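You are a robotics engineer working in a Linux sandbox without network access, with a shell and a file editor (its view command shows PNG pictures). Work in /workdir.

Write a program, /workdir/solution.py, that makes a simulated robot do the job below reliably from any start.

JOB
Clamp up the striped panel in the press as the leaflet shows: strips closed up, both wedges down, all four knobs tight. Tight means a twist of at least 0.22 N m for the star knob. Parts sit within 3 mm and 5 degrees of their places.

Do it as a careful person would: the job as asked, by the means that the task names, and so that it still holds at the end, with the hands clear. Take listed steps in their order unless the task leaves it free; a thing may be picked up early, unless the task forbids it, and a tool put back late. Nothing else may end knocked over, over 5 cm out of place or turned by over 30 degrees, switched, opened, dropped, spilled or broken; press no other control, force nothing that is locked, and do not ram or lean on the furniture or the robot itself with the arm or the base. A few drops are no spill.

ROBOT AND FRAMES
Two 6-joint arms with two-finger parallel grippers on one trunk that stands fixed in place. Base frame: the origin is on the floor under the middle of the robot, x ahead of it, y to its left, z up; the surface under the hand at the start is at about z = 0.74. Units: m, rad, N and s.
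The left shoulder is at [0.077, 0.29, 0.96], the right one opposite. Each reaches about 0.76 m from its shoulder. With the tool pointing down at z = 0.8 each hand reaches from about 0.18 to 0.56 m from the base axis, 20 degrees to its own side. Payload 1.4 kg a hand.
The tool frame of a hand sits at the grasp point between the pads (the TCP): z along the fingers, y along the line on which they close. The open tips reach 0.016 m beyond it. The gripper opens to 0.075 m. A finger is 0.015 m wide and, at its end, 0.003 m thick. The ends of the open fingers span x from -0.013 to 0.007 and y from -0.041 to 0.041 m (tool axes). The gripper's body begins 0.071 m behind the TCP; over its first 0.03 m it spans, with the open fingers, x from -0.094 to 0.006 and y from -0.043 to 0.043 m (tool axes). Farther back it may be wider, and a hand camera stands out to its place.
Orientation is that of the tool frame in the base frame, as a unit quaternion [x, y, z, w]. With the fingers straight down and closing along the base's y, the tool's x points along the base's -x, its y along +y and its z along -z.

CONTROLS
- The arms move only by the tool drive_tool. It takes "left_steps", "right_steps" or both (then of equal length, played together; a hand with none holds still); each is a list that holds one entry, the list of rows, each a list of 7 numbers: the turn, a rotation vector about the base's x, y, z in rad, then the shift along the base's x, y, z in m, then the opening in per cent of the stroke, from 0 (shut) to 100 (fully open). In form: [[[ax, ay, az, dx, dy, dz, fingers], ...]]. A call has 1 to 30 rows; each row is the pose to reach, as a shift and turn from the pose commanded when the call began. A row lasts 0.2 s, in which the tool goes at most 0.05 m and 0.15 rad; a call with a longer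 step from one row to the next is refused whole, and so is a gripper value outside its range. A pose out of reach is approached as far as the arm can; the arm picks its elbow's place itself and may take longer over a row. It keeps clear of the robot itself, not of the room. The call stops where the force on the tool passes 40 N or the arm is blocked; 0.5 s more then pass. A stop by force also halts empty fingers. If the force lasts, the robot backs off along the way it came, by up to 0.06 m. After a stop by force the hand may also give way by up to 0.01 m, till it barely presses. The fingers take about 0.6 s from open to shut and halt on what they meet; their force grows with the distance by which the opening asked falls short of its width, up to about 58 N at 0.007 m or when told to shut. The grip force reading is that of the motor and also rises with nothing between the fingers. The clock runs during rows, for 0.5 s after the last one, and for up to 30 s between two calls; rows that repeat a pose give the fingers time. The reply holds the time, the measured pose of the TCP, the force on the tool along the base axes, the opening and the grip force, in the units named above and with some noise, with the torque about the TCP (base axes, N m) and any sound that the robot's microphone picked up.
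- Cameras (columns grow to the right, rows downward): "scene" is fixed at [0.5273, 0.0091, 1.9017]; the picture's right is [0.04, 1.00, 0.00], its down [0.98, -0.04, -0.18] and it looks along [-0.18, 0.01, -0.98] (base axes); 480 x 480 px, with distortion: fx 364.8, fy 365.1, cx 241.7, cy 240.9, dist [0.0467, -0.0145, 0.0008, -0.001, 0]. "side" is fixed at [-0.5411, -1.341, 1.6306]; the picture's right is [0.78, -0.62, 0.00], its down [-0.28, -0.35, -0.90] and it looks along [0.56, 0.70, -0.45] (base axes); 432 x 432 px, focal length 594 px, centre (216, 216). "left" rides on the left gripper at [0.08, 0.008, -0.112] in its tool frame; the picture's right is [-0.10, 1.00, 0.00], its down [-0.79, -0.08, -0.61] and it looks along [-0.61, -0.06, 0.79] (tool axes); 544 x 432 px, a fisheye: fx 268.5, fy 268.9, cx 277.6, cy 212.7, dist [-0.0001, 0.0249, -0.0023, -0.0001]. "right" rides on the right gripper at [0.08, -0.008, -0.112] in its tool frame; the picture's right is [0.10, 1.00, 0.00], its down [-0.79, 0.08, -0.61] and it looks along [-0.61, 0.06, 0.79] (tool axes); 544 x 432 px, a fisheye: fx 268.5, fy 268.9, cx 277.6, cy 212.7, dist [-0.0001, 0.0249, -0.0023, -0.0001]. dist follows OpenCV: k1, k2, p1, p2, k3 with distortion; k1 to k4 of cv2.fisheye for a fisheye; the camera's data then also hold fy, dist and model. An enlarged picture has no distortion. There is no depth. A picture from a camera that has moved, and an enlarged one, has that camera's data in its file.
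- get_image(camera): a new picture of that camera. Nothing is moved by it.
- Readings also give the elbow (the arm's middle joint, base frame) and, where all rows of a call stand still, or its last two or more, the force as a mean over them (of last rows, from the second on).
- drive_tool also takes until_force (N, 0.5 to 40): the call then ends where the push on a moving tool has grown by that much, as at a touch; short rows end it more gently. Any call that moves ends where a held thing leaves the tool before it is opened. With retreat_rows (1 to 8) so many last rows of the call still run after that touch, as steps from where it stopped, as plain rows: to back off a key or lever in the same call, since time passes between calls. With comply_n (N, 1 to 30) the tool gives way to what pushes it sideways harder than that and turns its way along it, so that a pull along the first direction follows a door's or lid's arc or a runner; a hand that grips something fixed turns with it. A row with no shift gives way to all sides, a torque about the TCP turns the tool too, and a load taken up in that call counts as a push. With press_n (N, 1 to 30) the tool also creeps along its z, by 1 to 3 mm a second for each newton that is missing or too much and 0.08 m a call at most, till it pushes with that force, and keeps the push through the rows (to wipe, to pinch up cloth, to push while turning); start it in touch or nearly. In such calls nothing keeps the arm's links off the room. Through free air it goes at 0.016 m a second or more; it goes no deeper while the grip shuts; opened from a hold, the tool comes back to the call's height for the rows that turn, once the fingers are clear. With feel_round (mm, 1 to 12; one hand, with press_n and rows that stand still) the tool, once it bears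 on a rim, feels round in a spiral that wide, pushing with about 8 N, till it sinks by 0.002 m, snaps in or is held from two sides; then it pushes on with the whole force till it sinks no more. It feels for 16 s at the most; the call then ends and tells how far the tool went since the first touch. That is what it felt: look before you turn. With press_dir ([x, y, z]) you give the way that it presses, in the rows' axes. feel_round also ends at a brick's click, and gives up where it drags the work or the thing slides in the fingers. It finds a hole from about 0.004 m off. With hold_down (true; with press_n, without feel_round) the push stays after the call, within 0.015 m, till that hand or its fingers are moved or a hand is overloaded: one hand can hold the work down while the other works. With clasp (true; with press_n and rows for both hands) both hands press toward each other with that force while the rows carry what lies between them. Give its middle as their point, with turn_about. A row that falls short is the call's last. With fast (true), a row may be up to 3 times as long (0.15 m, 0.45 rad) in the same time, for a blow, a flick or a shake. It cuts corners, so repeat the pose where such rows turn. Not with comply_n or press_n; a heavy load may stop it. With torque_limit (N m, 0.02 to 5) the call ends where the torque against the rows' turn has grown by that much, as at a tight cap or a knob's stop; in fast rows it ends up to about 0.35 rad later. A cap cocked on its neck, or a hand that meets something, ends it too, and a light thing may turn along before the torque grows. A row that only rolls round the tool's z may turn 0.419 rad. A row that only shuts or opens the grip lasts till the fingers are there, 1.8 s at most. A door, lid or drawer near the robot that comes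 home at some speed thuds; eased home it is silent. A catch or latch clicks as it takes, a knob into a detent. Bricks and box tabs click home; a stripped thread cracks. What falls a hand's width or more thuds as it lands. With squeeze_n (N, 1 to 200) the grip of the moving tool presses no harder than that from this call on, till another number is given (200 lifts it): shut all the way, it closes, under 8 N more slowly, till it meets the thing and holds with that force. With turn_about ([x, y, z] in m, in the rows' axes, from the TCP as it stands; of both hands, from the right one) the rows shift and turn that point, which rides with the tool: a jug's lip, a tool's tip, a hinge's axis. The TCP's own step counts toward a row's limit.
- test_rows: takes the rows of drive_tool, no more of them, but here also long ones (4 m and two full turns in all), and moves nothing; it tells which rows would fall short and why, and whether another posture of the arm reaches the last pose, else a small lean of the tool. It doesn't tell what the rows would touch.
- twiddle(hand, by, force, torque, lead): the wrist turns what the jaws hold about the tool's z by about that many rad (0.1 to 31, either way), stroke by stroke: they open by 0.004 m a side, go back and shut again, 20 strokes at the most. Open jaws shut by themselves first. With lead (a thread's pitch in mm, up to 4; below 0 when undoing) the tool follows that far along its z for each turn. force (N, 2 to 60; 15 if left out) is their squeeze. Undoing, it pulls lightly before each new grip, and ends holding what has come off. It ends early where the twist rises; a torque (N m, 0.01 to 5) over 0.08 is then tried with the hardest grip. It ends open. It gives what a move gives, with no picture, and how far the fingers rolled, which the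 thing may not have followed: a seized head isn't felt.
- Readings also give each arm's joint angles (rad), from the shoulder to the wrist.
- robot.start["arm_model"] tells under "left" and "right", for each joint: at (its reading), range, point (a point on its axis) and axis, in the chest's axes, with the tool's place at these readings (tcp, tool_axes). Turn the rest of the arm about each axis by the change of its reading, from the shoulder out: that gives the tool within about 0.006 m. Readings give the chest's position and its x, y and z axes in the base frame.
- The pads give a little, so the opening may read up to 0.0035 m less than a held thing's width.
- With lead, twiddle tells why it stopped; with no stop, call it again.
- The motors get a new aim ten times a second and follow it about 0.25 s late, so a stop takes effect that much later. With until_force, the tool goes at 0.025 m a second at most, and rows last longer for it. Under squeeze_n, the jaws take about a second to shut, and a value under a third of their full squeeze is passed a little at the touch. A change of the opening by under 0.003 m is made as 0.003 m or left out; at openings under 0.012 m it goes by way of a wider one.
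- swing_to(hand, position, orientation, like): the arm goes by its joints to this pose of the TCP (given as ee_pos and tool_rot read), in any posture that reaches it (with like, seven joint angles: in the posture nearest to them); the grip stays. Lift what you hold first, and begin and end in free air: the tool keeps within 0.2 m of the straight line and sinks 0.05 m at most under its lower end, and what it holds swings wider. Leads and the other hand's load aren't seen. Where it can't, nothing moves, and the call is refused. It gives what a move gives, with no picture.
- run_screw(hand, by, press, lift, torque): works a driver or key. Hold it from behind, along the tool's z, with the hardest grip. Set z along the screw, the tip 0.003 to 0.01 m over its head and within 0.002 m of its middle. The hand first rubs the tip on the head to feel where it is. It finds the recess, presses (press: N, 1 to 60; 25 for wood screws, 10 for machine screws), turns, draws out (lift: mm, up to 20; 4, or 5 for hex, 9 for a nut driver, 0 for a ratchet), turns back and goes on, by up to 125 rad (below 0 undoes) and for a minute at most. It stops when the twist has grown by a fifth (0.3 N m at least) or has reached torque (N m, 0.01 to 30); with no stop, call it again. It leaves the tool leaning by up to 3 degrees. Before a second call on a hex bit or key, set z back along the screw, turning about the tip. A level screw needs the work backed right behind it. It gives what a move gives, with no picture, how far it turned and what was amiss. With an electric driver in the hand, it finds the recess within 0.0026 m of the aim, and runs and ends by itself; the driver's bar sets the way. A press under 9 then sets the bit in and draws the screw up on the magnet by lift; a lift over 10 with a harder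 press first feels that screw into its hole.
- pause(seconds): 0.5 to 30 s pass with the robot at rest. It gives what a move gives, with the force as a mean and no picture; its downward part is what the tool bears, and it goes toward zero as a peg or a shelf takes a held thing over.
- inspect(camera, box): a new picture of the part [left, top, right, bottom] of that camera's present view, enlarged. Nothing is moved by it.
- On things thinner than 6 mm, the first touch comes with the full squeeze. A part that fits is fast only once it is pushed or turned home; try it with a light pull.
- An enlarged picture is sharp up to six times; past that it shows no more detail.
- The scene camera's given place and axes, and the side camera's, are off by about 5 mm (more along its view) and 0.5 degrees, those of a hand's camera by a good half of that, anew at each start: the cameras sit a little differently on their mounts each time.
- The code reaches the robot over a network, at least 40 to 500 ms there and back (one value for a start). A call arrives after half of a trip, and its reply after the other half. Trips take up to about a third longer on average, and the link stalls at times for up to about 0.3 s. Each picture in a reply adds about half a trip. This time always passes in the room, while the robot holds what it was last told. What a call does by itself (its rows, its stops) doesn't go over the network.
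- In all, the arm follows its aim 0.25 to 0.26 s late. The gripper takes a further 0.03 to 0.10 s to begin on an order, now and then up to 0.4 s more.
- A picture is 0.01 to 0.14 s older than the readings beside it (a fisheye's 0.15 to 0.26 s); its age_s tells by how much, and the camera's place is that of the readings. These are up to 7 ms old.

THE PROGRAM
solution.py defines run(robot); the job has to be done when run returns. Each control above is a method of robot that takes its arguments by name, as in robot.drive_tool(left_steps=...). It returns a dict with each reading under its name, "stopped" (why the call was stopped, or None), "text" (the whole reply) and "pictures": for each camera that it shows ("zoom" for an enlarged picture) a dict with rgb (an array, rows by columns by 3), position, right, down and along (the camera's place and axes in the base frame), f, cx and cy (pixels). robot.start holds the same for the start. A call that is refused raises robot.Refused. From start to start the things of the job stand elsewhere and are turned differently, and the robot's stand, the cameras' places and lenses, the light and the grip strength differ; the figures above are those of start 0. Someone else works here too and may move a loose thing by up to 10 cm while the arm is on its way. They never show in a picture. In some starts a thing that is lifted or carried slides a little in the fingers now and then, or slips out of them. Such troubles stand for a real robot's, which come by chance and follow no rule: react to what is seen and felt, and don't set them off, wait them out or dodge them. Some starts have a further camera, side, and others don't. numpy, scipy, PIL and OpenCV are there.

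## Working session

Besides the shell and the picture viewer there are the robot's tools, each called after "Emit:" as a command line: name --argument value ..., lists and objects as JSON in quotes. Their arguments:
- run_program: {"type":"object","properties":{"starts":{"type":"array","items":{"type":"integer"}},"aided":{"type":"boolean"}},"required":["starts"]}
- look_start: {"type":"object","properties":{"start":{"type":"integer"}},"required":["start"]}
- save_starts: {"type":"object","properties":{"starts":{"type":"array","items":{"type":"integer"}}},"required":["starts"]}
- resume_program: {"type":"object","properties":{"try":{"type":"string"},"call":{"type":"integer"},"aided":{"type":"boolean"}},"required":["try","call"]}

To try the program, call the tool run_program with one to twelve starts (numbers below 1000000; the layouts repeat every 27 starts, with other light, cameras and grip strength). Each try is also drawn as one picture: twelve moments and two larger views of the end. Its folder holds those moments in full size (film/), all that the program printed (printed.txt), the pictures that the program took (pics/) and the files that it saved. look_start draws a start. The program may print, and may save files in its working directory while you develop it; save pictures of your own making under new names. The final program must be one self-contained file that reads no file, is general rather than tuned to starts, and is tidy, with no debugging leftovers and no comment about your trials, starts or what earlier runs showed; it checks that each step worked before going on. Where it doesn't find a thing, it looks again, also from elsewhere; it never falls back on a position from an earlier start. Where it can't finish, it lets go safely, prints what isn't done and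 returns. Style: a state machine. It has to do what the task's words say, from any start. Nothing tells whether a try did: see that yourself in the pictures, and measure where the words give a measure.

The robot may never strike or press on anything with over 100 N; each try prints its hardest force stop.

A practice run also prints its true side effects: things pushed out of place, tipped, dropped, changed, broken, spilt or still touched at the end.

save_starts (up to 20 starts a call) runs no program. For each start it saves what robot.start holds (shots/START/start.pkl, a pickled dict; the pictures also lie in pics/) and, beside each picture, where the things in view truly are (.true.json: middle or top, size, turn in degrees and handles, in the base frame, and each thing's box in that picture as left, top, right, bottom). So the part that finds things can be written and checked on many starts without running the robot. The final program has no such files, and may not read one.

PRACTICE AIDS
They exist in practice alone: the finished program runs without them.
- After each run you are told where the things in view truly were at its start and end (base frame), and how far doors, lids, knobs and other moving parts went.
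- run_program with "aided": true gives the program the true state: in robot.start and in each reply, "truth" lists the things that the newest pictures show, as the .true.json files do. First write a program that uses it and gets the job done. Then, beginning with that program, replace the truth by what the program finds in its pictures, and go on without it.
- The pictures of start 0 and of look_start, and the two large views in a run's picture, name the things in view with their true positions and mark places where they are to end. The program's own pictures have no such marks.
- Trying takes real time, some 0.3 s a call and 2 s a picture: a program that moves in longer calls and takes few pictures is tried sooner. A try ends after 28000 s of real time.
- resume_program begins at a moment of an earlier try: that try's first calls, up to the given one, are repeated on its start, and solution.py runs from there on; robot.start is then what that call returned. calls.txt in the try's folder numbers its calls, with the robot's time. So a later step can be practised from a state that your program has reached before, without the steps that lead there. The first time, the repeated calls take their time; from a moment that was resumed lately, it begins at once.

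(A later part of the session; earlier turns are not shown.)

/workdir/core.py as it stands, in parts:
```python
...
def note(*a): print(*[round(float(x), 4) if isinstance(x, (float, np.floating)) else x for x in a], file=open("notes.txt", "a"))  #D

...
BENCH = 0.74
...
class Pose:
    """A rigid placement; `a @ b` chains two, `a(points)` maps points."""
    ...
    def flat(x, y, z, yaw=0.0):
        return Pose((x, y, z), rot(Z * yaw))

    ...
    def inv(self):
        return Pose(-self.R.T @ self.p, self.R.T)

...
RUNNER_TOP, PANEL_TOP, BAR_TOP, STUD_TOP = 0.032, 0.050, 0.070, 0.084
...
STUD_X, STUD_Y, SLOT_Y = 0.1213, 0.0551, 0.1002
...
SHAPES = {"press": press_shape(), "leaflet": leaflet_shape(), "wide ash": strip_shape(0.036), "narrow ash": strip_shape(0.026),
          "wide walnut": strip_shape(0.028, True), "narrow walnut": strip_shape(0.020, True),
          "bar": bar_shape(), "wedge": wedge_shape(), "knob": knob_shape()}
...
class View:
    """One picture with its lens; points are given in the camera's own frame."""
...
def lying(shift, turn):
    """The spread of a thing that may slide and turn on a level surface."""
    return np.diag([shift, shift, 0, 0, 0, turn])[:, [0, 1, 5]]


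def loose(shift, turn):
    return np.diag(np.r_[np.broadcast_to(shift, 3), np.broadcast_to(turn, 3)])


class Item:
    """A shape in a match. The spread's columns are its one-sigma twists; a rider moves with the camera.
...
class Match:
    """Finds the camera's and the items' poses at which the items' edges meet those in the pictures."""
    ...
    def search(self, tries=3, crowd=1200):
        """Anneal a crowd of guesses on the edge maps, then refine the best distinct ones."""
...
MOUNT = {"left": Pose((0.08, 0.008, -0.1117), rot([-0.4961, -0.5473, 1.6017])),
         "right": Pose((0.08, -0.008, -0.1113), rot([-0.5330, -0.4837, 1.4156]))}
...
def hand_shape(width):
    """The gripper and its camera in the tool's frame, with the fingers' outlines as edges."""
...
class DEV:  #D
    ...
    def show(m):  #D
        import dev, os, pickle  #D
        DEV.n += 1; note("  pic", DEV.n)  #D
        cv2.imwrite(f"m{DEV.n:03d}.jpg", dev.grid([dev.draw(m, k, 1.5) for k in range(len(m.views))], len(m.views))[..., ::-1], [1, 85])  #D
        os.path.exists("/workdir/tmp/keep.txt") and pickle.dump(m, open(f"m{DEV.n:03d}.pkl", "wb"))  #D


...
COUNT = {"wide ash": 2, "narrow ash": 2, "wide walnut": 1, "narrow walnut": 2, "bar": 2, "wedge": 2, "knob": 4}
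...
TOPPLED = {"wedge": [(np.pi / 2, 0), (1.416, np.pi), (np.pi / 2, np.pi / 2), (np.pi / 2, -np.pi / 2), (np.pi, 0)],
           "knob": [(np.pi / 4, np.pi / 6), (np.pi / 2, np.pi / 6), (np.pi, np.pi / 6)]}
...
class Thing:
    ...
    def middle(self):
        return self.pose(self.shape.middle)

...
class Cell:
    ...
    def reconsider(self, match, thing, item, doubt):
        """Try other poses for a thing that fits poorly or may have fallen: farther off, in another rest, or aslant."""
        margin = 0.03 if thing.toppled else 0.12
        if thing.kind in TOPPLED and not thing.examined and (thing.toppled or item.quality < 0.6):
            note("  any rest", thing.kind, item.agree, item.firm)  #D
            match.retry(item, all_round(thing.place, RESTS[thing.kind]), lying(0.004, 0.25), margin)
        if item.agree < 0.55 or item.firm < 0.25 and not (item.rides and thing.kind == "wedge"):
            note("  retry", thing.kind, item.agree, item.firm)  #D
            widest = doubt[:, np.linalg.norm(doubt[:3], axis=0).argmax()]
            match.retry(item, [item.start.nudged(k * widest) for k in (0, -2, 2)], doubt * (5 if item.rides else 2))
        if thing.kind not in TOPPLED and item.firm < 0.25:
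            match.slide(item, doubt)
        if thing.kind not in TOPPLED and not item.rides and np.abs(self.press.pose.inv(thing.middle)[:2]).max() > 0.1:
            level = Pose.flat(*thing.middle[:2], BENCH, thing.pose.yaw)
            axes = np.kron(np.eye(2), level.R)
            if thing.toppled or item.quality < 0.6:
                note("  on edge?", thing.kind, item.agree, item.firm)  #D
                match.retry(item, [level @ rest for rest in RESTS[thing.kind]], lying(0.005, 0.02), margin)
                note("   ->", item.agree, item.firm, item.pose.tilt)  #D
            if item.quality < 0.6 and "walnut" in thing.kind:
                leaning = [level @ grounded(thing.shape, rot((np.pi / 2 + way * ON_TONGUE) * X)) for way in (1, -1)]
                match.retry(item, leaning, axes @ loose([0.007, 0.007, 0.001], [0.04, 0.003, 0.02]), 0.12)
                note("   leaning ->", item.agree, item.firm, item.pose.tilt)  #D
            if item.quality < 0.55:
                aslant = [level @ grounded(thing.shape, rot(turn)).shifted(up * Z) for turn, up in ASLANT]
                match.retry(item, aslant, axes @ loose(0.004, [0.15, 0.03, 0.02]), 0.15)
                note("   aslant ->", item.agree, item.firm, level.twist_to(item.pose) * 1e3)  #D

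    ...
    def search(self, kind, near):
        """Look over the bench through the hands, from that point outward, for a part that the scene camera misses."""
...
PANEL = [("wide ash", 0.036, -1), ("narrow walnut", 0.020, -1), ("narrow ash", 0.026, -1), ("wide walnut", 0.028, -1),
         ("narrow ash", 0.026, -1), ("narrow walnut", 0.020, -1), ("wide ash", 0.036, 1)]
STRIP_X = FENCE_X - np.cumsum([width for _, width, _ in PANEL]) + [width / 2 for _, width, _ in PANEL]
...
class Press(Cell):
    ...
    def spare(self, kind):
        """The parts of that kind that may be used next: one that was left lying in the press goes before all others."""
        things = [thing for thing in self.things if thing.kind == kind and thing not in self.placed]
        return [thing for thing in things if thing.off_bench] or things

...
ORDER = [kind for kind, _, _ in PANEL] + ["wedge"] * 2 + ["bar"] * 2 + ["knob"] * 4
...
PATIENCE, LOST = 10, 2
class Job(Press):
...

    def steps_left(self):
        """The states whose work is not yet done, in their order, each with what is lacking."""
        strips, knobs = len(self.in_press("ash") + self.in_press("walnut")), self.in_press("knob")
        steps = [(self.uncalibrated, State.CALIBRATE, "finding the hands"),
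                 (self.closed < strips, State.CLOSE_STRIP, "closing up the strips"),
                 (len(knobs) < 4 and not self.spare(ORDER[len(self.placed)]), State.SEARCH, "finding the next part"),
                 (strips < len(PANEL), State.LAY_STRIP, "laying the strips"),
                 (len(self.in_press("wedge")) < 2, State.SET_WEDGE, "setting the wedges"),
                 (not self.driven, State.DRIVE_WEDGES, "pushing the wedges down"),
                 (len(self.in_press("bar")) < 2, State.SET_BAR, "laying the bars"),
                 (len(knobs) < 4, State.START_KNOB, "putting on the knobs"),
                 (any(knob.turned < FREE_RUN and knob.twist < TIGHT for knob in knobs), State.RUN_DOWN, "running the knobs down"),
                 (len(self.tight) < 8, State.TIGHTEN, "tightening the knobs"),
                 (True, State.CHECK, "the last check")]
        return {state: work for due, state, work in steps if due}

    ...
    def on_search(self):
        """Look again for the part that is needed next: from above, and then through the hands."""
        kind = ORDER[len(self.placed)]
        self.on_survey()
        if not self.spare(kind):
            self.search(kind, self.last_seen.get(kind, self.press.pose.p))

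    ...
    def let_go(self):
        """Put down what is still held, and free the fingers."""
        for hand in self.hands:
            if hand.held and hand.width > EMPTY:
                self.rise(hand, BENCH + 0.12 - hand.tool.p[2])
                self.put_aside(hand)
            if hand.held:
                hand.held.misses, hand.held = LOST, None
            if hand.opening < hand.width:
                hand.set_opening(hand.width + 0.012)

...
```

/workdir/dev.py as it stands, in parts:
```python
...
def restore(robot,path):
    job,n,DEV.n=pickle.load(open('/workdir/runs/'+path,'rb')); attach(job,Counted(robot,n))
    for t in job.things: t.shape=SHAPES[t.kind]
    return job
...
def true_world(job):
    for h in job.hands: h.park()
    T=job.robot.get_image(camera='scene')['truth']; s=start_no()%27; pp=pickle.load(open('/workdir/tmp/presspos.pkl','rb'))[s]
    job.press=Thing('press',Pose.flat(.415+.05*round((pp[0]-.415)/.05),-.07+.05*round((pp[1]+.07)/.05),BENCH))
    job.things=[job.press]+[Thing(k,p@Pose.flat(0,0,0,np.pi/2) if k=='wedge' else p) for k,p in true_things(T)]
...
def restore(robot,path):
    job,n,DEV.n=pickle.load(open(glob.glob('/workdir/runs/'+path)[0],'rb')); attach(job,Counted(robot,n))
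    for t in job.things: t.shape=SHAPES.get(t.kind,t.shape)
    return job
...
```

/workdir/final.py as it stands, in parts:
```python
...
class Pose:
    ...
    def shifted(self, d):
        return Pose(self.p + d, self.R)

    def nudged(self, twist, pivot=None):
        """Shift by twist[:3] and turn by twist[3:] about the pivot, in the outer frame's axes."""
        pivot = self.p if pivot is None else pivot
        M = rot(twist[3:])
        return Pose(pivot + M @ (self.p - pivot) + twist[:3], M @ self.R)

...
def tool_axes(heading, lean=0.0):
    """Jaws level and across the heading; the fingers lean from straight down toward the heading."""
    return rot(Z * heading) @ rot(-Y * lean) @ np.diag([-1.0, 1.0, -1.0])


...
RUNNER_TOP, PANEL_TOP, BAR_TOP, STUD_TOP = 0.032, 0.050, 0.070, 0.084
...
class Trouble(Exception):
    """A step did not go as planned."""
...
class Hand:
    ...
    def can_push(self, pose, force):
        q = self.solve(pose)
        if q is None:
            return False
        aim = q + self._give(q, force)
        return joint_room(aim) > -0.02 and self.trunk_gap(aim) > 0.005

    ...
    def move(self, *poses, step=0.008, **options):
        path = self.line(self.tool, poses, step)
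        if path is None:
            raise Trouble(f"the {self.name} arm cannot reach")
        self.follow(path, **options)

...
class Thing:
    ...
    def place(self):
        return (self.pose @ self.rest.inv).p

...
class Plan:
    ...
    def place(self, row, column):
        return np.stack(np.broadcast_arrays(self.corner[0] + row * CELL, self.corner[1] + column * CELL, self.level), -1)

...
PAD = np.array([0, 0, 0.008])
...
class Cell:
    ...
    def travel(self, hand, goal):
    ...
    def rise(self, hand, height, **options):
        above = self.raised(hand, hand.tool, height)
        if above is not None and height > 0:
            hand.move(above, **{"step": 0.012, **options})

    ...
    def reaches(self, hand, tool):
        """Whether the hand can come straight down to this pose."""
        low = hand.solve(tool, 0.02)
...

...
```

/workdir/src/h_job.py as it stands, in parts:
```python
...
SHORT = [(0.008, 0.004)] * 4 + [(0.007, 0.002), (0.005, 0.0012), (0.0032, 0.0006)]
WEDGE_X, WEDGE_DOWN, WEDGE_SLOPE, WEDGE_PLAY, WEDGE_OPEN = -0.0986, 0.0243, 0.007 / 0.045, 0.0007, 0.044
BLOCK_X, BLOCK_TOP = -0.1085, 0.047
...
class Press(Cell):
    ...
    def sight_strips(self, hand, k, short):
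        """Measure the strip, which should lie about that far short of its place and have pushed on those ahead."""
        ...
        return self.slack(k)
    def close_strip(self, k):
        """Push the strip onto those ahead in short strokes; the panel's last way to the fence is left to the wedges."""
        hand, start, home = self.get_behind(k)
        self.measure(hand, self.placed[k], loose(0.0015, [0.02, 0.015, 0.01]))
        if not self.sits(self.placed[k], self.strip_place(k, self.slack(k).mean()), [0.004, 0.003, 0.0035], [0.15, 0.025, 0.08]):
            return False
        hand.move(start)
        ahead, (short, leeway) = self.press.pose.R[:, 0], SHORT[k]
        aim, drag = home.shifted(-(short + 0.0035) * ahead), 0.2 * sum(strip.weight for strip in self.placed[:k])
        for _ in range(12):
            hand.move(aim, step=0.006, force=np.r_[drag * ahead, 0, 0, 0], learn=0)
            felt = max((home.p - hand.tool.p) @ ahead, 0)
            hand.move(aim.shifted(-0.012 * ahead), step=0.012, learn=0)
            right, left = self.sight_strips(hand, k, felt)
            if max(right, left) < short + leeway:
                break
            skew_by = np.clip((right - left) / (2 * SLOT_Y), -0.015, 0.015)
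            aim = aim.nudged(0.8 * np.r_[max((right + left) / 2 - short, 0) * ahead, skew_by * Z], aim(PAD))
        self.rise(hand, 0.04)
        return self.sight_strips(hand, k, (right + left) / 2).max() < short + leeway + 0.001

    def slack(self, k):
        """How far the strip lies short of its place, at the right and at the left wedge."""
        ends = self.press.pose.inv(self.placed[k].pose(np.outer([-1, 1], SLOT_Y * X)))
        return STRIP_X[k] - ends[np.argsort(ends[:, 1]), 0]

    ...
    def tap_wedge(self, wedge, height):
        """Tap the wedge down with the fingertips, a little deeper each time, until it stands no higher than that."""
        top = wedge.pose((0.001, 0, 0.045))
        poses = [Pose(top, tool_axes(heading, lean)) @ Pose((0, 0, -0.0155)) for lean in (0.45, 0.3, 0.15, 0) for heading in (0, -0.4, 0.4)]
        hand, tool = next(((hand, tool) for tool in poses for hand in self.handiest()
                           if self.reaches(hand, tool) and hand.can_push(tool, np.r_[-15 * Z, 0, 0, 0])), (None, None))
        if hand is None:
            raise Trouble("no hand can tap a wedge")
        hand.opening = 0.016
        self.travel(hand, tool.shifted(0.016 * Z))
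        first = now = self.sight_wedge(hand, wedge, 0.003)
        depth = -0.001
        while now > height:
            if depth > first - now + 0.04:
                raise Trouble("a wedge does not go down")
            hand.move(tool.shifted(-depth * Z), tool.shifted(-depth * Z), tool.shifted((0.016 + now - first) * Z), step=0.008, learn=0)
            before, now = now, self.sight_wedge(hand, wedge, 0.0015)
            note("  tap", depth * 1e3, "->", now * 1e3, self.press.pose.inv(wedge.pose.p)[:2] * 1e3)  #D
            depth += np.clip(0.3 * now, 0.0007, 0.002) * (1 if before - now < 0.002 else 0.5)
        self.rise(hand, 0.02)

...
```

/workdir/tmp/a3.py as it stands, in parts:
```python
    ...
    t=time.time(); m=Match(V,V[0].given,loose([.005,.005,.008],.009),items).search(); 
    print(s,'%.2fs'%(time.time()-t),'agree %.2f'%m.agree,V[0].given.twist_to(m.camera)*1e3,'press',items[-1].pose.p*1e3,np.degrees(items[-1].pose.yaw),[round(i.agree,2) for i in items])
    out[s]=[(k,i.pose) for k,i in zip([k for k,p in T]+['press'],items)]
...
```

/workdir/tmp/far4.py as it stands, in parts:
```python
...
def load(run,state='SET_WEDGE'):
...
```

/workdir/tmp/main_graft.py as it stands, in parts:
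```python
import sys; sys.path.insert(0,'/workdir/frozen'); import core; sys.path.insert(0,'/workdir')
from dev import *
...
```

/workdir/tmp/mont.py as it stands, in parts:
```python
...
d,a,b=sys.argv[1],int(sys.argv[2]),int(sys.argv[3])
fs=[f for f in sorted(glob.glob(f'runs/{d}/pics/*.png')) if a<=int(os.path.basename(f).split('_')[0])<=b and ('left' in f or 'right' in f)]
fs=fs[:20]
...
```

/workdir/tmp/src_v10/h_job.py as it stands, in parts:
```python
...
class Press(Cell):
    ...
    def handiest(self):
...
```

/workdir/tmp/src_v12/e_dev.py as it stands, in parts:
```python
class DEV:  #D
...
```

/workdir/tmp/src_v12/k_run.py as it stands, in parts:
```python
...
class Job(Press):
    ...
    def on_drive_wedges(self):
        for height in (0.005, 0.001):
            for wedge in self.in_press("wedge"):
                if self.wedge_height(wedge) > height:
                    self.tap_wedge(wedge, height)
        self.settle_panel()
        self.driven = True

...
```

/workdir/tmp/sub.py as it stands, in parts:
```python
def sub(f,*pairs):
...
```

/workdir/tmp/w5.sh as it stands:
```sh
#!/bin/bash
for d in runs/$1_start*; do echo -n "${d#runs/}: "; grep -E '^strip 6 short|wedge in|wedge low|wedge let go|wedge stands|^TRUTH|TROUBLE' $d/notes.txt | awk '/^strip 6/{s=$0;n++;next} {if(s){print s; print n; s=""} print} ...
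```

```bash
cd /workdir; cd tmp; python - <<'E'
from sub import sub
sub('f_cell.py',
('''        if thing.kind not in TOPPLED and not item.rides and np.abs(self.press.pose.inv(thing.middle)[:2]).max() > 0.1:
            level = Pose.flat(*thing.middle[:2], BENCH, thing.pose.yaw)
''','''        inside = np.abs(self.press.pose.inv(thing.middle)[:2]).max() < 0.1
        if thing.kind not in TOPPLED and not item.rides and (thing.misses or thing.toppled or not inside):
            level = Pose.flat(*thing.middle[:2], BENCH + RUNNER_TOP * inside, thing.pose.yaw)
'''))
sub('k_run.py',
('''    def steps_left(self):''','''    def lacks(self, kind):
        """Whether no part of that kind is at hand, or one has been lost from sight and may lie in the way."""
        return not self.spare(kind) or kind in self.last_seen and sum(thing.kind == kind for thing in self.things) < COUNT[kind]

    def steps_left(self):'''),
('len(knobs) < 4 and not self.spare(ORDER[len(self.placed)])','len(knobs) < 4 and self.lacks(ORDER[len(self.placed)])'),
('''        if not self.spare(kind):
            self.search(kind, self.last_seen.get(kind, self.press.pose.p))''','''        if self.lacks(kind):
            self.search(kind, self.last_seen.pop(kind, self.press.pose.p))'''),
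('''                hand.held.misses, hand.held = LOST, None''','''                hand.held.pose, hand.held.misses, hand.held = hand.tool @ hand.grasp, LOST, None'''))
E
cd ..; ./freeze.sh
cat > tmp/offslack.py <<'E'
import sys,glob,os; sys.path.insert(0,'/workdir')
from dev import *
import core
d=sys.argv[1]; a,b=int(sys.argv[2]),int(sys.argv[3]); s=int(d.split('start')[-1])%27
pp=pickle.load(open('/workdir/tmp/presspos.pkl','rb'))[s]
press=Pose.flat(.415+.05*round((pp[0]-.415)/.05),-.07+.05*round((pp[1]+.07)/.05),BENCH)
num=lambda f:int(os.path.basename(f).split('_')[0])
def V(f):
    j=json.load(open(f.replace('.png','.json'))); j['rgb']=np.array(Image.open(f).convert('RGB')); 
    if 'dist' not in j and 'zoom' not in f:
        j0=json.load(open(f'runs/{d}/pics/000_'+f.split('_')[-1].replace('.png','.json'))); j={**j0,**j}
    return View(j)
for f in sorted([f for f in glob.glob(f'runs/{d}/pics/*.png') if a<=num(f)<=b and ('left' in f or 'right' in f)],key=num):
    name=f.split('_')[-1][:-4]; v=V(f); z=f'runs/{d}/pics/{num(f)+1:03d}_zoom.png'
    views=[v]+([V(z)] if os.path.exists(z) else [])
    cam=v.given; loc=press.inv(cam.p)
    if abs(loc[1])>0.2 or loc[0]>0.1: continue
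    best=None
    for rep in range(3):
        strips=[Item(SHAPES[k],press@Pose.flat(STRIP_X[i]-0.002,0,RUNNER_TOP,w*np.pi/2),lying(0.002,0.01)) for i,(k,_,w) in enumerate(PANEL)]
        tool=cam@MOUNT[name].inv
        items=[Item(SHAPES['press'],press)]+strips+[Item(hand_shape(0.032),tool,rides=True,measured=False)]
        m=Match(views,cam,loose(0.012,0.035),items).search(4,2400)
        if best is None or m.agree>best[0].agree: best=(m,strips)
    m,strips=best
    def sl(i):
        e=press.inv(strips[i].pose(np.outer([-1,1],SLOT_Y*X))); return (STRIP_X[i]-e[np.argsort(e[:,1]),0])*1e3
    print(num(f),name,'agree %.2f'%m.agree,'tool',press.inv((m.camera@MOUNT[name].inv).p)*1e3,'slack6',sl(6),'5',sl(5),'4',sl(4),'seen',round(strips[6].seen),round(strips[6].agree,2),flush=True)
E
timeout 560 python tmp/offslack.py 080_start478 335 500
```

```text
335 left agree 0.88 tool [-76.2   46.08  94.64] slack6 [2.59 2.35] 5 [0.73 0.61] 4 [0.83 0.68] seen 106 0.46
339 left agree 0.81 tool [-133.18    2.51   87.83] slack6 [1.47 1.08] 5 [1.49 1.03] 4 [1.44 1.03] seen 177 0.51
344 left agree 0.87 tool [-124.65    4.2    50.16] slack6 [5.44 4.81] 5 [1.19 1.04] 4 [1.63 1.4 ] seen 119 0.87
348 left agree 0.86 tool [-124.43    3.62   50.52] slack6 [3.66 4.06] 5 [3.73 3.92] 4 [1.58 1.32] seen 124 0.87
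352 left agree 0.86 tool [-122.82    4.55   51.04] slack6 [2.2  2.18] 5 [2.17 2.  ] 4 [1.47 1.23] seen 136 0.88
356 left agree 0.88 tool [-123.89    6.53   89.09] slack6 [2.08 2.12] 5 [1.94 1.87] 4 [1.2  1.04] seen 182 0.95
364 right agree 0.94 tool [ 107.72 -186.75   95.13] slack6 [2. 2.] 5 [2. 2.] 4 [2. 2.] seen 0 0.0
382 right agree 1.00 tool [  17.97 -230.76   63.96] slack6 [2. 2.] 5 [2. 2.] 4 [2. 2.] seen 0 0.0
389 right agree 0.92 tool [   7.42 -227.52   99.22] slack6 [2. 2.] 5 [2. 2.] 4 [1.56 1.75] seen 0 0.0
405 right agree 0.89 tool [-97.54 -99.08 115.55] slack6 [1.55 2.1 ] 5 [0.14 0.06] 4 [0.18 0.49] seen 201 0.83
409 right agree 0.90 tool [-97.32 -98.6  102.71] slack6 [1.52 2.14] 5 [0.09 0.26] 4 [0.17 0.67] seen 196 0.83
414 right agree 0.90 tool [ -97.53 -100.87  102.61] slack6 [1.49 2.12] 5 [0.07 0.23] 4 [0.16 0.56] seen 199 0.82
418 right agree 0.94 tool [ -96.33 -100.68   90.16] slack6 [2.01 2.05] 5 [2.02 2.  ] 4 [0.82 0.96] seen 192 0.9
425 right agree 0.90 tool [ -94.63 -100.25  104.95] slack6 [0.54 2.38] 5 [0.61 2.07] 4 [0.19 0.71] seen 197 0.9
429 right agree 0.90 tool [-96.81 -98.9   96.84] slack6 [0.88 2.45] 5 [0.98 2.39] 4 [0.95 1.01] seen 194 0.87
436 right agree 0.86 tool [ -97.51 -101.06   98.82] slack6 [0.48 1.65] 5 [0.56 1.41] 4 [0.29 0.87] seen 196 0.9
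453 right agree 0.93 tool [  17.37 -180.33   70.64] slack6 [1.93 2.2 ] 5 [1.74 0.88] 4 [1.66 1.21] seen 46 0.78
460 right agree 0.99 tool [  11.9  -175.66   98.69] slack6 [2. 2.] 5 [0.74 1.21] 4 [1.02 1.6 ] seen 0 0.0
475 right agree 0.88 tool [-99.05 100.42 115.79] slack6 [1.1  1.26] 5 [1.21 0.16] 4 [1.06 0.36] seen 199 0.73
479 right agree 0.87 tool [-98.89 100.72 106.68] slack6 [1.07 1.32] 5 [1.28 0.2 ] 4 [1.13 0.44] seen 196 0.67
483 right agree 0.88 tool [-98.7  101.03  92.14] slack6 [1.03 1.34] 5 [1.23 0.34] 4 [1.07 0.36] seen 195 0.67
489 right agree 0.89 tool [-97.24  98.33 104.23] slack6 [0.74 0.46] 5 [0.89 0.45] 4 [0.99 0.34] seen 198 0.79
```

```bash
cd /workdir; tmp/w5.sh 079; sed -n 200,262p src/a_base.py
```

```text
079_start456: s6 [3.6 3.8]|8|in [-100.6 -99.2 39.9] [3.1 4.1]|low [0.4 0.9 -0.4] [3.1 4.1]|st 13.2|in [-106.4 100.1 48.0] [3.5 3.9]|in [-99.9 101.3 53.4] [3.4 3.6]|in [-101.7 99.8 37.6] [3.4 2.8]|low [-1.0 -0.3 -0.5] [3.4 2.8]|st 8.9|T we[-100,100,56] we[-100,-99,59]|T we[-98,100,46] we[-98,-99,46]|TROUBLE the knob is not where it was expected|T we[-98,100,45] we[-98,-99,45]|

079_start457: s6 [3.0 3.3]|9|TROUBLE a bar has been moved|in [-100.7 -99.2 39.0] [2.3 3.3]|low [0.1 0.9 1.2] [2.3 3.3]|st 10.0|in [-100.6 100. 40.0] [3.1 3.1]|low [0.4 -0.2 -0.0] [3.1 3.1]|st 13.1|T we[-100,-99,56] we[-100,100,59]|T we[-98,-99,46] we[-98,99,46]|T we[-98,-99,45] we[-98,99,45]|

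079_start458: TROUBLE the wide ash is not seen in the fingers|TROUBLE the right arm stopped: stopped in row 1 (left hand): the held thing left the tool; the commanded pose is now the measured one|s6 [3.5 3.7]|7|in [-101.3 -99.0 40.7] [3.1 4.0]|low [-0.3 1.1 0.5] [3.1 4.0]|st 13.8|in [-101.2 100.3 41.5] [3.7 3.5]|low [0.2 0.1 -1.2] [3.7 3.5]|st 15.9|T we[-100,-99,60] we[-101,100,63]|T we[-98,-99,45] we[-98,99,46]|T we[-98,-99,44] we[-98,99,45]|

079_start459: s6 [3.3 3.5]|7|in [-101.2 -100.4 38.6] [2.1 4.0]|low [-0.7 -0.2 0.9] [2.1 4.0]|st 5.9|in [-100.4 99.6 42.5] [2.2 3.3]|low [0.7 -0.5 0.6] [2.2 3.3]|st 12.6|st 11.6|T we[-99,-100,52] we[-100,99,58]|T we[-98,-99,44] we[-98,98,46]|T we[-98,-99,43] we[-98,98,46]|

079_start460: s6 [3.5 2.8]|8|TROUBLE the is not where it was expected|in [-102.1 -98.9 40.3] [2.8 3.0]|low [-0.7 1.7 -0.2] [2.8 3.0]|st 12.3|st 8.6|in [-101.1 101.3 40.5] [2.9 2.6]|low [0.7 0.8 -0.7] [2.9 2.6]|st 9.3|T we[-99,-100,55] we[-100,101,56]|T we[-98,100,46] we[-98,-100,45]|T we[-98,100,45] we[-98,-100,44]|

079_start461: s6 [3.8 3.5]|9|in [-101.4 -99.4 41.2] [3.1 3.6]|low [0.0 0.6 -0.6] [3.1 3.6]|st 13.7|in [-100.8 100.2 39.8] [3.7 3.3]|low [0.4 0. -1.5] [3.7 3.3]|st 14.4|T we[-100,-99,60] we[-100,100,61]|T we[-98,-99,46] we[-98,100,47]|T we[-98,-99,45] we[-98,100,46]|

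079_start462: s6 [2.9 2.2]|4|in [-100.8 -99.4 39.4] [2.6 2.4]|low [0.3 0.7 0.2] [2.6 2.4]|st 9.5|in [-101.9 100.4 37.5] [3.0 2.0]|low [-0.4 -0.0 -0.7] [3.0 2.0]|st 4.1|T we[-99,100,51] we[-100,-99,55]|T we[-98,100,46] we[-98,-99,46]|T we[-98,100,45] we[-98,-99,45]|

079_start463: s6 [3.8 3.6]|5|in [-101.5 -100.2 41.4] [3.1 3.8]|low [0.5 -1.3 -2.5] [3.1 3.8]|st 10.8|st 9.3|in [-100.9 99.9 40.7] [2.3 3.2]|low [0.2 -0.2 0.1] [2.3 3.2]|st 12.8|T we[-99,-100,55] we[-100,101,59]|T we[-98,100,46] we[-98,-100,46]|TROUBLE the knob is not where it was expected|T we[-98,100,46] we[-98,-100,45]|

079_start464: s6 [4.1 1.7]|6|in [-100.3 -98.6 41.5] [3.4 1.7]|low [0.9 1.5 -0.6] [3.4 1.7]|st 15.6|st 13.9|in [-101.5 100.9 41.1] [3.3 1.2]|low [0.5 0.8 -0.9] [3.3 1.2]|st -0.4|st -1.0|T we[-98,100,45] we[-100,-100,60]|T we[-98,-99,46] we[-98,99,43]|TROUBLE the right arm stopped: stopped in row 5 (right hand): the held thing left the tool; the commanded pose is now the measured one|T we[-98,-99,45] we[-98,99,43]|

079_start465: TROUBLE a narrow ash has been moved|s6 [3.8 2.6]|7|in [-101.5 -100.5 42.0] [3.1 2.7]|low [0.7 -1.0 -2.2] [3.1 2.7]|st 11.8|in [-100.9 101.4 41.1] [3.4 2.4]|low [-0.2 0.4 -1.7] [3.4 2.4]|st 6.8|T we[-99,100,52] we[-100,-100,57]|T we[-98,-100,45] we[-98,100,45]|T we[-98,-100,44] we[-98,100,44]|

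079_start466: s6 [3.8 3.1]|7|TROUBLE the is not where it was expected|in [-101.1 -99.3 40.1] [3.0 3.3]|low [-0.1 0.8 0.8] [3.0 3.3]|st 13.6|in [-103.9 100.3 47.6] [3.9 3.0]|in [-101.3 101.4 42.1] [3.7 3.0]|low [0.7 -0.7 -3.3] [3.7 3.0]|st 10.5|T we[-100,-99,60] we[-100,100,57]|T we[-98,-99,45] we[-98,100,45]|T we[-98,-99,44] we[-98,100,44]|

079_start467: s6 [3.6 1.9]|8|in [-101.4 -100.3 44.2] [3.2 2.2]|in [-100.9 -100.2 40.8] [3.2 2.3]|low [0.2 -0.0 0.2] [3.2 2.3]|st 14.6|in [-100.4 98.2 38.6] [3.7 1.8]|low [0.6 -0.4 1.4] [3.7 1.8]|st 3.7|T we[-99,100,50] we[-100,-100,61]|T we[-98,99,45] we[-98,-100,44]|T we[-98,100,44] we[-98,-100,44]|

FENCE_X, RAIL_END_X, RAIL_Y = 0.1085, -0.084, 0.1212
STUD_X, STUD_Y, SLOT_Y = 0.1213, 0.0551, 0.1002
STRIP_HALF, STRIP_HEIGHT, TONGUE = 0.120, 0.018, 0.004


def press_shape():
    boxes = [box(-0.1362, 0.1360, -0.1422, 0.1422, 0, 0.012), box(FENCE_X, 0.1345, -0.1362, 0.1362, 0.012, 0.047)]
    curves, studs = [], []
    for s in (-1, 1):
        block = box(-0.1343, -0.1030, s * 0.0821, s * 0.1182, 0.012, 0.0472)
        block[[5, 7], 0] = -0.1085
        boxes += [block,
                  box(RAIL_END_X, FENCE_X, s * RAIL_Y, s * 0.1362, 0.012, 0.041),
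                  box(-0.1103, FENCE_X, s * STUD_Y - 0.013, s * STUD_Y + 0.013, 0.012, RUNNER_TOP),
                  box(-0.1343, -0.1103, s * STUD_Y - 0.013, s * STUD_Y + 0.013, 0.012, 0.047)]
        for e in (-1, 1):
            studs.append((e * STUD_X, s * STUD_Y, 0.004, 0.047, STUD_TOP - 0.001))
            curves += [loop_samples(ring(e * STUD_X, s * STUD_Y, STUD_TOP, 0.003, 8)),
                       loop_samples(ring(e * 0.0902, s * 0.0221, 0.01201, 0.0038, 8))]
    return Shape(boxes, curves, studs)


def strip_shape(width, tongues=False):
    """Along x, standing on z = 0; the width is that of the top face."""
    boxes = [box(-STRIP_HALF, STRIP_HALF, -width / 2, width / 2, 0, STRIP_HEIGHT)]
    if tongues:
        boxes.append(box(-STRIP_HALF, STRIP_HALF, -width / 2 - TONGUE, width / 2 + TONGUE, 0.006, 0.012))
    return Shape(boxes)


def bar_shape():
    holes = [loop_samples(ring(e * STUD_X, 0, 0.02001, 0.005, 14)) for e in (-1, 1)]
    return Shape([box(-0.136, 0.136, -0.013, 0.013, 0, 0.020)], holes)


def wedge_shape():
    """The upright face looks along +x, the sloping one along -x."""
    body = box(-0.0135, 0.0135, -0.015, 0.015, 0, 0.045)
    body[[0, 2], 0] = -0.0065
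    return Shape([body], step=0.002)


def knob_shape():
    """A lobe points along x."""
    a = np.arange(42) * np.pi / 21
    r = 0.0175 + 0.0013 * np.cos(6 * a)
    stars = [np.c_[r * np.cos(a), r * np.sin(a), np.full(len(a), z)] for z in (0.0105, 0.0203)]
    return Shape(curves=[loop_samples(ring(0, 0, 0.02201, r, n)) for r, n in ((0.00624, 24), (0.0043, 20))],
                 rims=[loop_samples(c) for c in stars + [ring(0, 0, 0.02201, 0.0161, 30), ring(0, 0, 0, 0.010, 32)]],
                 studs=[(0, 0, 0.010, 0, 0.0105)], solids=[post(0, 0, 0.0165, 0.0105, 0.0219)])


def leaflet_shape():
    """The sheet's foot lies along y; it leans back toward +x on its stand."""
    sheet = np.array([[0, -0.209, 0.004], [0, 0.209, 0.004], [0.15, 0.209, 0.268], [0.15, -0.209, 0.268]])
    return Shape(curves=[line_samples(a, b, 0.006) for a, b in zip(sheet, np.roll(sheet, 1, 0))],
                 solids=[np.r_[sheet, box(0, 0.193, -0.209, 0.209, 0, 0.001)]])


SHAPES = {"press": press_shape(), "leaflet": leaflet_shape(), "wide ash": strip_shape(0.036), "narrow ash": strip_shape(0.026),
          "wide walnut": strip_shape(0.028, True), "narrow walnut": strip_shape(0.020, True),
          "bar": bar_shape(), "wedge": wedge_shape(), "knob": knob_shape()}
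```

```bash
cd /workdir; for s in 456 459 462 464 465 467; do echo == $s; grep -E '^strip [3456] short' runs/079_start$s/notes.txt | sed -E 's/([0-9]\.[0-9])[0-9]+/\1/g; s/  +/ /g; s/\[ /[/g; s/ \]/]/g; s/strip //; s/short //; s/slack //' | awk '{k=$1; $1=""; if(k!=p){printf "\n k=%s:",k; p=k}; printf " %s%s %s |",$2,$3,$4}'; echo; done; grep -E '^strip 6 short' runs/079_start464/notes.txt
```

```text
== 456

 k=3: 13.2[10.8 9.8] | 10.3[10.9 10.2] |
 k=4: 8.4[9.6 9.4] | 8.4[9.7 8.9] | 7.4[8.4 8.2] | 8.3[8.4 8.3] |
 k=5: 9.4[8.2 7.5] | 8.3[7.5 7.0] | 5.2[6.8 6.7] | 8.1[6.5 6.2] | 7.6[5.4 5.9] | 5.7[5.9 6.2] |
 k=6: 4.7[4.6 4.3] | 4.4[4.7 4.4] | 3.9[4.5 4.1] | 4.3[4.9 4.0] | 4.3[3.9 4.3] | 4.4[3.7 4.0] | 2.8[3.5 3.7] | 3.6[3.6 3.8] |
== 459

 k=3: 12.0[9.3 8.5] | 8.9[9.2 8.8] |
 k=4: 9.9[10.5 9.8] | 9.0[9.7 9.2] | 8.4[9.1 8.8] | 7.9[8.8 8.3] | 8.5[8.8 8.2] |
 k=5: 10.0[9.1 8.3] | 9.1[9.0 8.0] | 5.6[8.1 7.2] | 8.6[7.6 7.1] | 6.3[5.8 5.7] | 5.8[5.9 5.5] |
 k=6: 4.1[5.1 4.5] | 4.0[5.3 4.6] | 3.5[5.2 4.3] | 3.9[4.9 4.2] | 2.8[3.9 3.7] | 3.0[3.5 3.6] | 3.5[3.3 3.5] |
== 462

 k=3: 12.7[10.7 9.8] | 10.2[10.7 10.0] |
 k=4: 9.3[9.7 9.6] | 9.1[9.6 9.5] | 7.8[9.2 8.7] | 7.1[7.9 7.6] | 7.7[8.1 7.7] |
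 k=5: 9.9[7.6 7.4] | 6.6[7.6 7.3] | 5.2[6.6 6.1] | 3.4[4.7 4.8] | 4.7[4.8 5.1] |
 k=6: 5.7[5.6 5.8] | 3.2[4.1 2.9] | 2.0[2.9 2.2] | 2.5[2.9 2.2] |
== 464

 k=3: 12.4[9.9 10.0] | 9.9[10.8 10.0] |
 k=4: 9.5[10.3 9.9] | 7.6[9.3 9.2] | 7.5[9.3 8.8] | 7.3[8.4 8.1] | 8.3[8.4 8.3] |
 k=5: 10.1[8.3 8.1] | 9.3[7.5 7.2] | 5.3[6.8 6.3] | 4.7[6.6 6.1] | 6.8[5.9 4.8] | 5.4[6.0 5.1] |
 k=6: 7.1[8.0 7.4] | 2.8[4.7 2.3] | 2.5[4.3 1.9] | 2.7[4.0 2.2] | 3.6[3.4 2.2] | 2.8[4.1 1.7] |
== 465

 k=3: 12.0[9.4 8.9] | 9.1[9.6 9.2] |
 k=4: 9.0[9.5 9.5] | 7.8[9.4 9.1] | 6.9[8.9 7.8] | 8.3[9.0 7.9] |
 k=5: 10.4[8.7 7.5] | 7.1[8.4 7.5] | 5.5[6.9 6.4] | 4.4[6.4 5.8] | 3.9[5.0 4.9] | 4.9[5.2 5.3] |
 k=6: 5.9[6.6 5.5] | 3.4[4.6 2.9] | 3.5[4.4 2.9] | 3.1[4.2 2.8] | 2.8[3.8 2.5] | 3.4[3.6 2.7] | 3.1[3.8 2.6] |
== 467

 k=3: 12.0[9.9 9.5] | 9.7[9.8 9.5] |
 k=4: 9.7[9.2 9.3] | 8.8[9.2 8.7] | 7.9[8.8 8.1] | 8.4[9.0 8.2] |
 k=5: 10.3[8.8 7.8] | 9.9[8.7 7.6] | 8.8[8.2 7.0] | 8.4[6.9 6.7] | 4.4[5.8 5.8] | 5.8[5.8 6.0] |
 k=6: 4.4[5.4 4.2] | 3.4[5.3 2.5] | 3.3[4.8 2.4] | 3.1[4.4 2.2] | 3.6[4.2 2.0] | 3.6[3.9 2.0] | 2.7[3.6 1.8] | 2.7[3.6 1.9] |
strip 6 short 7.1017 slack [8.03 7.43] [4.51 3.82 4.06 3.61 3.91 5.21]
strip 6 short 2.8488 slack [4.73 2.38] [3.44 2.98 3.04 2.94 2.85 3.32]
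strip 6 short 2.5115 slack [4.31 1.9 ] [2.73 2.41 2.56 2.52 2.46 2.78]
strip 6 short 2.7481 slack [4.07 2.28] [3.16 2.35 2.63 2.5  2.35 2.86]
strip 6 short 3.6359 slack [3.44 2.23] [3.58 2.28 2.71 2.44 2.37 2.76]
strip 6 short 2.8351 slack [4.14 1.7 ] [2.97 2.49 2.83 2.62 2.64 2.75]
```

```bash
cd /workdir; cd tmp; python - <<'E'
from sub import sub
sub('h_job.py',
('''        for _ in range(12):
            hand.move(aim, step=0.006''','''        for _ in range(16):
            hand.move(aim, step=0.006'''),
('''            aim = aim.nudged(0.8 * np.r_[max((right + left) / 2 - short, 0) * ahead, skew_by * Z], aim(PAD))''',
 '''            aim = aim.nudged(0.8 * np.r_[np.clip((right + left) / 2 - short, 0, leeway + 0.0007) * ahead, skew_by * Z], aim(PAD))'''),
('''    def slack(self, k):''','''    def touch_from_above(self, point, force):
        """Bring a hand that can push down with that force over the point; gives it, and its pose with the fingertips there."""
        poses = [Pose(point, tool_axes(heading, lean)) @ Pose((0, 0, -0.0155)) for lean in (0.45, 0.3, 0.15, 0) for heading in (0, -0.4, 0.4)]
        hand, tool = next(((hand, tool) for tool in poses for hand in self.handiest()
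                           if self.reaches(hand, tool) and hand.can_push(tool, np.r_[-force * Z, 0, 0, 0])), (None, None))
        if hand is None:
            raise Trouble("no hand can push there from above")
        hand.opening = 0.016
        self.travel(hand, tool.shifted(0.016 * Z))
        return hand, tool

    def ease_panel(self):
        """Draw back a panel that has too little way left for the wedges, with the fingertips pressed on its top."""
        last, press, down = len(PANEL) - 1, self.press.pose, np.r_[-DEV.N * Z, 0, 0, 0]
        right, left = np.maximum(SHORT[last][0] - self.slack(last), 0)
        hand, tool = self.touch_from_above(press((STRIP_X[DEV.K], 0.07 * (left - right) / (left + right), PANEL_TOP)), 10)
        for pull in np.arange(0.002, 0.02, 0.0012):
            if self.sight_strips(hand, last, self.slack(last).mean()).min() > EASY:
                break
            drawn = tool.shifted(-pull * press.R[:, 0])
            hand.move(tool, tool, force=down, learn=0)
            hand.move(drawn, drawn, step=0.003, force=down, ramp=1, learn=0)
            note("  drawn", pull * 1e3, (hand.tool.p - tool.p) * 1e3, hand.force)  #D
            hand.move(drawn.shifted(0.012 * Z), tool.shifted(0.016 * Z), learn=0)
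        self.rise(hand, 0.03)

    def slack(self, k):'''),
('''        top = wedge.pose((0.001, 0, 0.045))
        poses = [Pose(top, tool_axes(heading, lean)) @ Pose((0, 0, -0.0155)) for lean in (0.45, 0.3, 0.15, 0) for heading in (0, -0.4, 0.4)]
        hand, tool = next(((hand, tool) for tool in poses for hand in self.handiest()
                           if self.reaches(hand, tool) and hand.can_push(tool, np.r_[-15 * Z, 0, 0, 0])), (None, None))
        if hand is None:
            raise Trouble("no hand can tap a wedge")
        hand.opening = 0.016
        self.travel(hand, tool.shifted(0.016 * Z))
''','''        hand, tool = self.touch_from_above(wedge.pose((0.001, 0, 0.045)), 15)
'''),
('''WEDGE_X, WEDGE_DOWN''','''# With less way left than this, the panel would let a wedge slide down past its place.
EASY = 0.0025
WEDGE_X, WEDGE_DOWN'''))
sub('k_run.py',('(0.005, 0.001)','(0.005, 0.0017)'))
E
cd ..; cat src/e_dev.py; ./freeze.sh; for s in 462 464 467; do grep -E "^STATE (SET_WEDGE|DRIVE)" runs/079_start$s/notes.txt | tr '\n' ' '; echo; done
cat > solution.py <<'E'
import sys; sys.path.insert(0,'/workdir/frozen'); import core; sys.path.insert(0,'/workdir')
from dev import *
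def run(robot):
    path,N,K=open('/workdir/tmp/exp.txt').read().split(); DEV.N,DEV.K=float(N),int(K); DEV.halt=[]
    job=restore(robot,path); note('slack',job.slack(6)*1e3); job.ease_panel(); rep(job)
E
```

```text
class DEV:  #D
    n = 0  #D
    hook = staticmethod(lambda job, state: None)  #D
    @staticmethod  #D
    def show(m):  #D
        import dev, os, pickle  #D
        DEV.n += 1; note("  pic", DEV.n)  #D
        cv2.imwrite(f"m{DEV.n:03d}.jpg", dev.grid([dev.draw(m, k, 1.5) for k in range(len(m.views))], len(m.views))[..., ::-1], [1, 85])  #D
        os.path.exists("/workdir/tmp/keep.txt") and pickle.dump(m, open(f"m{DEV.n:03d}.pkl", "wb"))  #D
STATE SET_WEDGE 299 540.9 STATE SET_WEDGE 373 651.0 STATE DRIVE_WEDGES 432 733.5 
STATE SET_WEDGE 313 469.5 STATE SET_WEDGE 368 533.6 STATE DRIVE_WEDGES 436 625.5 
STATE SET_WEDGE 314 466.9 STATE SET_WEDGE 386 558.4 STATE DRIVE_WEDGES 442 625.3 
```

```bash
cd /workdir; echo "079_start464/ck_313.pkl 6 2" > tmp/exp.txt; ls runs/079_start464/ck_313.pkl
```

```text
runs/079_start464/ck_313.pkl
```

Emit:
resume_program --try "079_start464" --call 313 --aided true

```text
start 464: the program ran to its end; ended at 570 s after 86 calls; force stops 0; side effects: none; picture: runs/081_start464/film.png
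truly, at the start (base frame, m): wide ash strip middle [0.42, 0.236, 0.749], turned -1.0 degrees; narrow walnut strip middle [0.445, 0.296, 0.749], turned -176.0 degrees; narrow ash strip middle [0.432, -0.259, 0.749], turned 5.0 degrees; wide walnut strip middle [0.42, -0.328, 0.749], turned -2.0 degrees; narrow ash strip middle [0.432, 0.185, 0.749], turned 0.0 degrees; narrow walnut strip middle [0.386, 0.131, 0.749], turned 5.0 degrees; wide ash strip middle [0.399, 0.391, 0.749], turned 177.0 degrees; press wedge middle [0.599, -0.292, 0.763], turned -133.0 degrees; oak clamping bar middle [0.491, -0.383, 0.75], turned -90.0 degrees; press wedge middle [0.782, -0.308, 0.763], turned 73.0 degrees; oak clamping bar middle [0.422, -0.49, 0.75], turned -79.0 degrees; star knob middle [0.253, -0.235, 0.751], turned -101.0 degrees; star knob middle [0.284, -0.411, 0.751], turned -119.0 degrees; star knob middle [0.368, -0.579, 0.751], turned 47.0 degrees; star knob middle [0.536, -0.577, 0.751], turned -14.0 degrees; model divider middle [0.345, -0.673, 0.8], turned -90.0 degrees
truly, at the end (base frame, m): wide ash strip middle [0.553, -0.07, 0.781], turned -91.0 degrees; narrow walnut strip middle [0.425, -0.07, 0.781], turned 90.0 degrees; narrow ash strip middle [0.502, -0.069, 0.781], turned 90.0 degrees; wide walnut strip middle [0.475, -0.069, 0.781], turned 90.0 degrees; narrow ash strip middle [0.448, -0.069, 0.781], turned -90.0 degrees; narrow walnut strip middle [0.525, -0.07, 0.781], turned 89.0 degrees; wide ash strip middle [0.397, -0.07, 0.781], turned 90.0 degrees; press wedge middle [0.599, -0.292, 0.763], turned -133.0 degrees; oak clamping bar middle [0.491, -0.383, 0.75], turned -90.0 degrees; press wedge middle [0.782, -0.308, 0.763], turned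 73.0 degrees; oak clamping bar middle [0.422, -0.49, 0.75], turned -79.0 degrees; star knob middle [0.253, -0.235, 0.751], turned -101.0 degrees; star knob middle [0.284, -0.411, 0.751], turned -119.0 degrees; star knob middle [0.368, -0.579, 0.751], turned 47.0 degrees; star knob middle [0.536, -0.577, 0.751], turned -14.0 degrees; leaflet middle [0.761, -0.051, 0.873], turned -94.0 degrees
```

```bash
cd /workdir; d=$(ls -d runs/081*); grep -E "slack|drawn|TRUTH|TROUBLE" $d/notes.txt | cut -c1-200
```

```text
slack [4.14 1.7 ]
strip 6 short 2.9199 slack [3.18 1.75] [2.86 2.41 2.54 2.51 2.46 2.49]
  drawn 2.0 [-7.01  5.    0.24] [ 2.1 -0.8  5.7]
strip 6 short 2.4654 slack [3.05 1.84] [2.99 2.33 2.52 2.46 2.47 2.51]
  drawn 3.2 [-4.56  3.2   0.65] [ 3.5 -1.9  6.1]
strip 6 short 2.4468 slack [3.21 1.99] [3.49 2.78 2.86 2.75 2.65 2.63]
  drawn 4.4 [-3.46  2.36  1.83] [ 5.8 -3.1  4.7]
strip 6 short 2.5975 slack [2.74 1.82] [2.74 2.16 2.48 2.24 2.27 2.34]
  drawn 5.6 [-6.76  4.    1.31] [ 2.8 -2.5  6.5]
strip 6 short 2.2777 slack [2.78 1.85] [2.52 2.21 2.25 2.29 2.25 2.29]
  drawn 6.8 [-5.32  1.78  1.3 ] [ 6.9 -3.5  4.6]
strip 6 short 2.3145 slack [2.85 1.91] [3.27 2.61 2.74 2.54 2.48 2.44]
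  drawn 8.0 [-5.58  3.2   1.62] [ 3.4 -2.2  6.2]
strip 6 short 2.3814 slack [2.8  1.86] [2.46 1.98 2.17 2.23 2.25 2.34]
  drawn 9.2 [-4.82  1.92  1.17] [ 4.8 -1.9  6.1]
strip 6 short 2.331 slack [2.8  1.86] [2.47 2.   2.15 2.24 2.25 2.33]
  drawn 10.4 [-6.15  2.8   0.9 ] [ 4.2 -2.1  5.3]
strip 6 short 2.3314 slack [2.86 1.8 ] [2.83 2.23 2.43 2.34 2.32 2.37]
  drawn 11.6 [-5.61  2.14  1.2 ] [ 4.5 -1.7  4.5]
strip 6 short 2.3281 slack [2.78 1.86] [2.72 2.1  2.43 2.27 2.3  2.38]
  drawn 12.8 [-5.35  1.02  1.38] [ 5.  -3.   4.4]
strip 6 short 2.3189 slack [2.51 1.84] [2.54 2.2  2.29 2.19 2.14 2.18]
  drawn 14.0 [-8.11  3.29  1.03] [ 4.1 -2.1  4.7]
strip 6 short 2.1743 slack [2.43 1.9 ] [2.26 2.13 2.26 2.14 2.1  2.17]
  drawn 15.2 [-7.16  4.4   0.92] [ 5.  -1.3  4.7]
strip 6 short 2.1646 slack [2.72 2.2 ] [2.51 2.48 2.6  2.47 2.41 2.46]
  drawn 16.4 [-7.82  1.15  1.38] [ 7.9 -4.1  3.7]
strip 6 short 2.4563 slack [2.65 2.27] [2.59 2.48 2.77 2.44 2.47 2.52]
  drawn 17.6 [-7.09  2.4   1.24] [ 4.5 -3.1  3.8]
strip 6 short 2.4618 slack [2.47 2.35] [2.49 2.19 2.73 2.27 2.37 2.5 ]
  drawn 18.8 [-7.54  4.51  1.12] [ 4.5 -1.2  3.5]
strip 6 short 2.4112 slack [2.59 2.63] [2.23 2.44 2.69 2.54 2.52 2.61]
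TRUTH  st[88,0,41] st[60,0,41] st[37,1,41] st[10,1,41] st[-17,1,41] st[-40,0,41] st[-68,0,41]
```

```bash
cd /workdir; cd tmp; python - <<'E'
from sub import sub
sub('h_job.py',
('np.arange(0.002, 0.02, 0.0012)','np.arange(0.004, 0.024, 0.0012)'),
('''            drawn = tool.shifted(-pull * press.R[:, 0])
            hand.move(tool, tool, force=down, learn=0)
            hand.move(drawn, drawn, step=0.003, force=down, ramp=1, learn=0)
            note("  drawn", pull * 1e3, (hand.tool.p - tool.p) * 1e3, hand.force)  #D
            hand.move(drawn.shifted(0.012 * Z), tool.shifted(0.016 * Z), learn=0)
''','''            hand.move(tool.shifted(-0.002 * Z), learn=0)
            touch, drawn = hand.tool, hand.tool.shifted(-pull * press.R[:, 0])
            hand.move(touch, touch, drawn, drawn, step=0.003, force=down, ramp=2, learn=0)
            note("  drawn", pull * 1e3, (touch.p - tool.p) * 1e3, (hand.tool.p - touch.p) * 1e3, hand.force)  #D
            hand.move(hand.tool, tool.shifted(0.016 * Z), learn=0)
'''))
E
cd ..; cp solution.py tmp/main_ease.py; ./freeze.sh; cp tmp/main_ease.py solution.py
```

```text
(no output)
```

Emit:
resume_program --try "079_start464" --call 313 --aided true

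```text
start 464: the program ran to its end; ended at 583 s after 91 calls; force stops 0; side effects: none; picture: runs/082_start464/film.png
truly, at the start (base frame, m): wide ash strip middle [0.42, 0.236, 0.749], turned -1.0 degrees; narrow walnut strip middle [0.445, 0.296, 0.749], turned -176.0 degrees; narrow ash strip middle [0.432, -0.259, 0.749], turned 5.0 degrees; wide walnut strip middle [0.42, -0.328, 0.749], turned -2.0 degrees; narrow ash strip middle [0.432, 0.185, 0.749], turned 0.0 degrees; narrow walnut strip middle [0.386, 0.131, 0.749], turned 5.0 degrees; wide ash strip middle [0.399, 0.391, 0.749], turned 177.0 degrees; press wedge middle [0.599, -0.292, 0.763], turned -133.0 degrees; oak clamping bar middle [0.491, -0.383, 0.75], turned -90.0 degrees; press wedge middle [0.782, -0.308, 0.763], turned 73.0 degrees; oak clamping bar middle [0.422, -0.49, 0.75], turned -79.0 degrees; star knob middle [0.253, -0.235, 0.751], turned -101.0 degrees; star knob middle [0.284, -0.411, 0.751], turned -119.0 degrees; star knob middle [0.368, -0.579, 0.751], turned 47.0 degrees; star knob middle [0.536, -0.577, 0.751], turned -14.0 degrees; model divider middle [0.345, -0.673, 0.8], turned -90.0 degrees
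truly, at the end (base frame, m): wide ash strip middle [0.554, -0.07, 0.781], turned -90.0 degrees; narrow walnut strip middle [0.423, -0.07, 0.781], turned 91.0 degrees; narrow ash strip middle [0.5, -0.069, 0.781], turned 91.0 degrees; wide walnut strip middle [0.473, -0.069, 0.781], turned 91.0 degrees; narrow ash strip middle [0.446, -0.07, 0.781], turned -89.0 degrees; narrow walnut strip middle [0.526, -0.07, 0.781], turned 90.0 degrees; wide ash strip middle [0.395, -0.07, 0.781], turned 91.0 degrees; press wedge middle [0.599, -0.292, 0.763], turned -133.0 degrees; oak clamping bar middle [0.491, -0.383, 0.75], turned -90.0 degrees; press wedge middle [0.782, -0.308, 0.763], turned 73.0 degrees; oak clamping bar middle [0.422, -0.49, 0.75], turned -79.0 degrees; star knob middle [0.253, -0.235, 0.751], turned -101.0 degrees; star knob middle [0.284, -0.411, 0.751], turned -119.0 degrees; star knob middle [0.368, -0.579, 0.751], turned 47.0 degrees; star knob middle [0.536, -0.577, 0.751], turned -14.0 degrees; leaflet middle [0.761, -0.051, 0.873], turned -94.0 degrees
```

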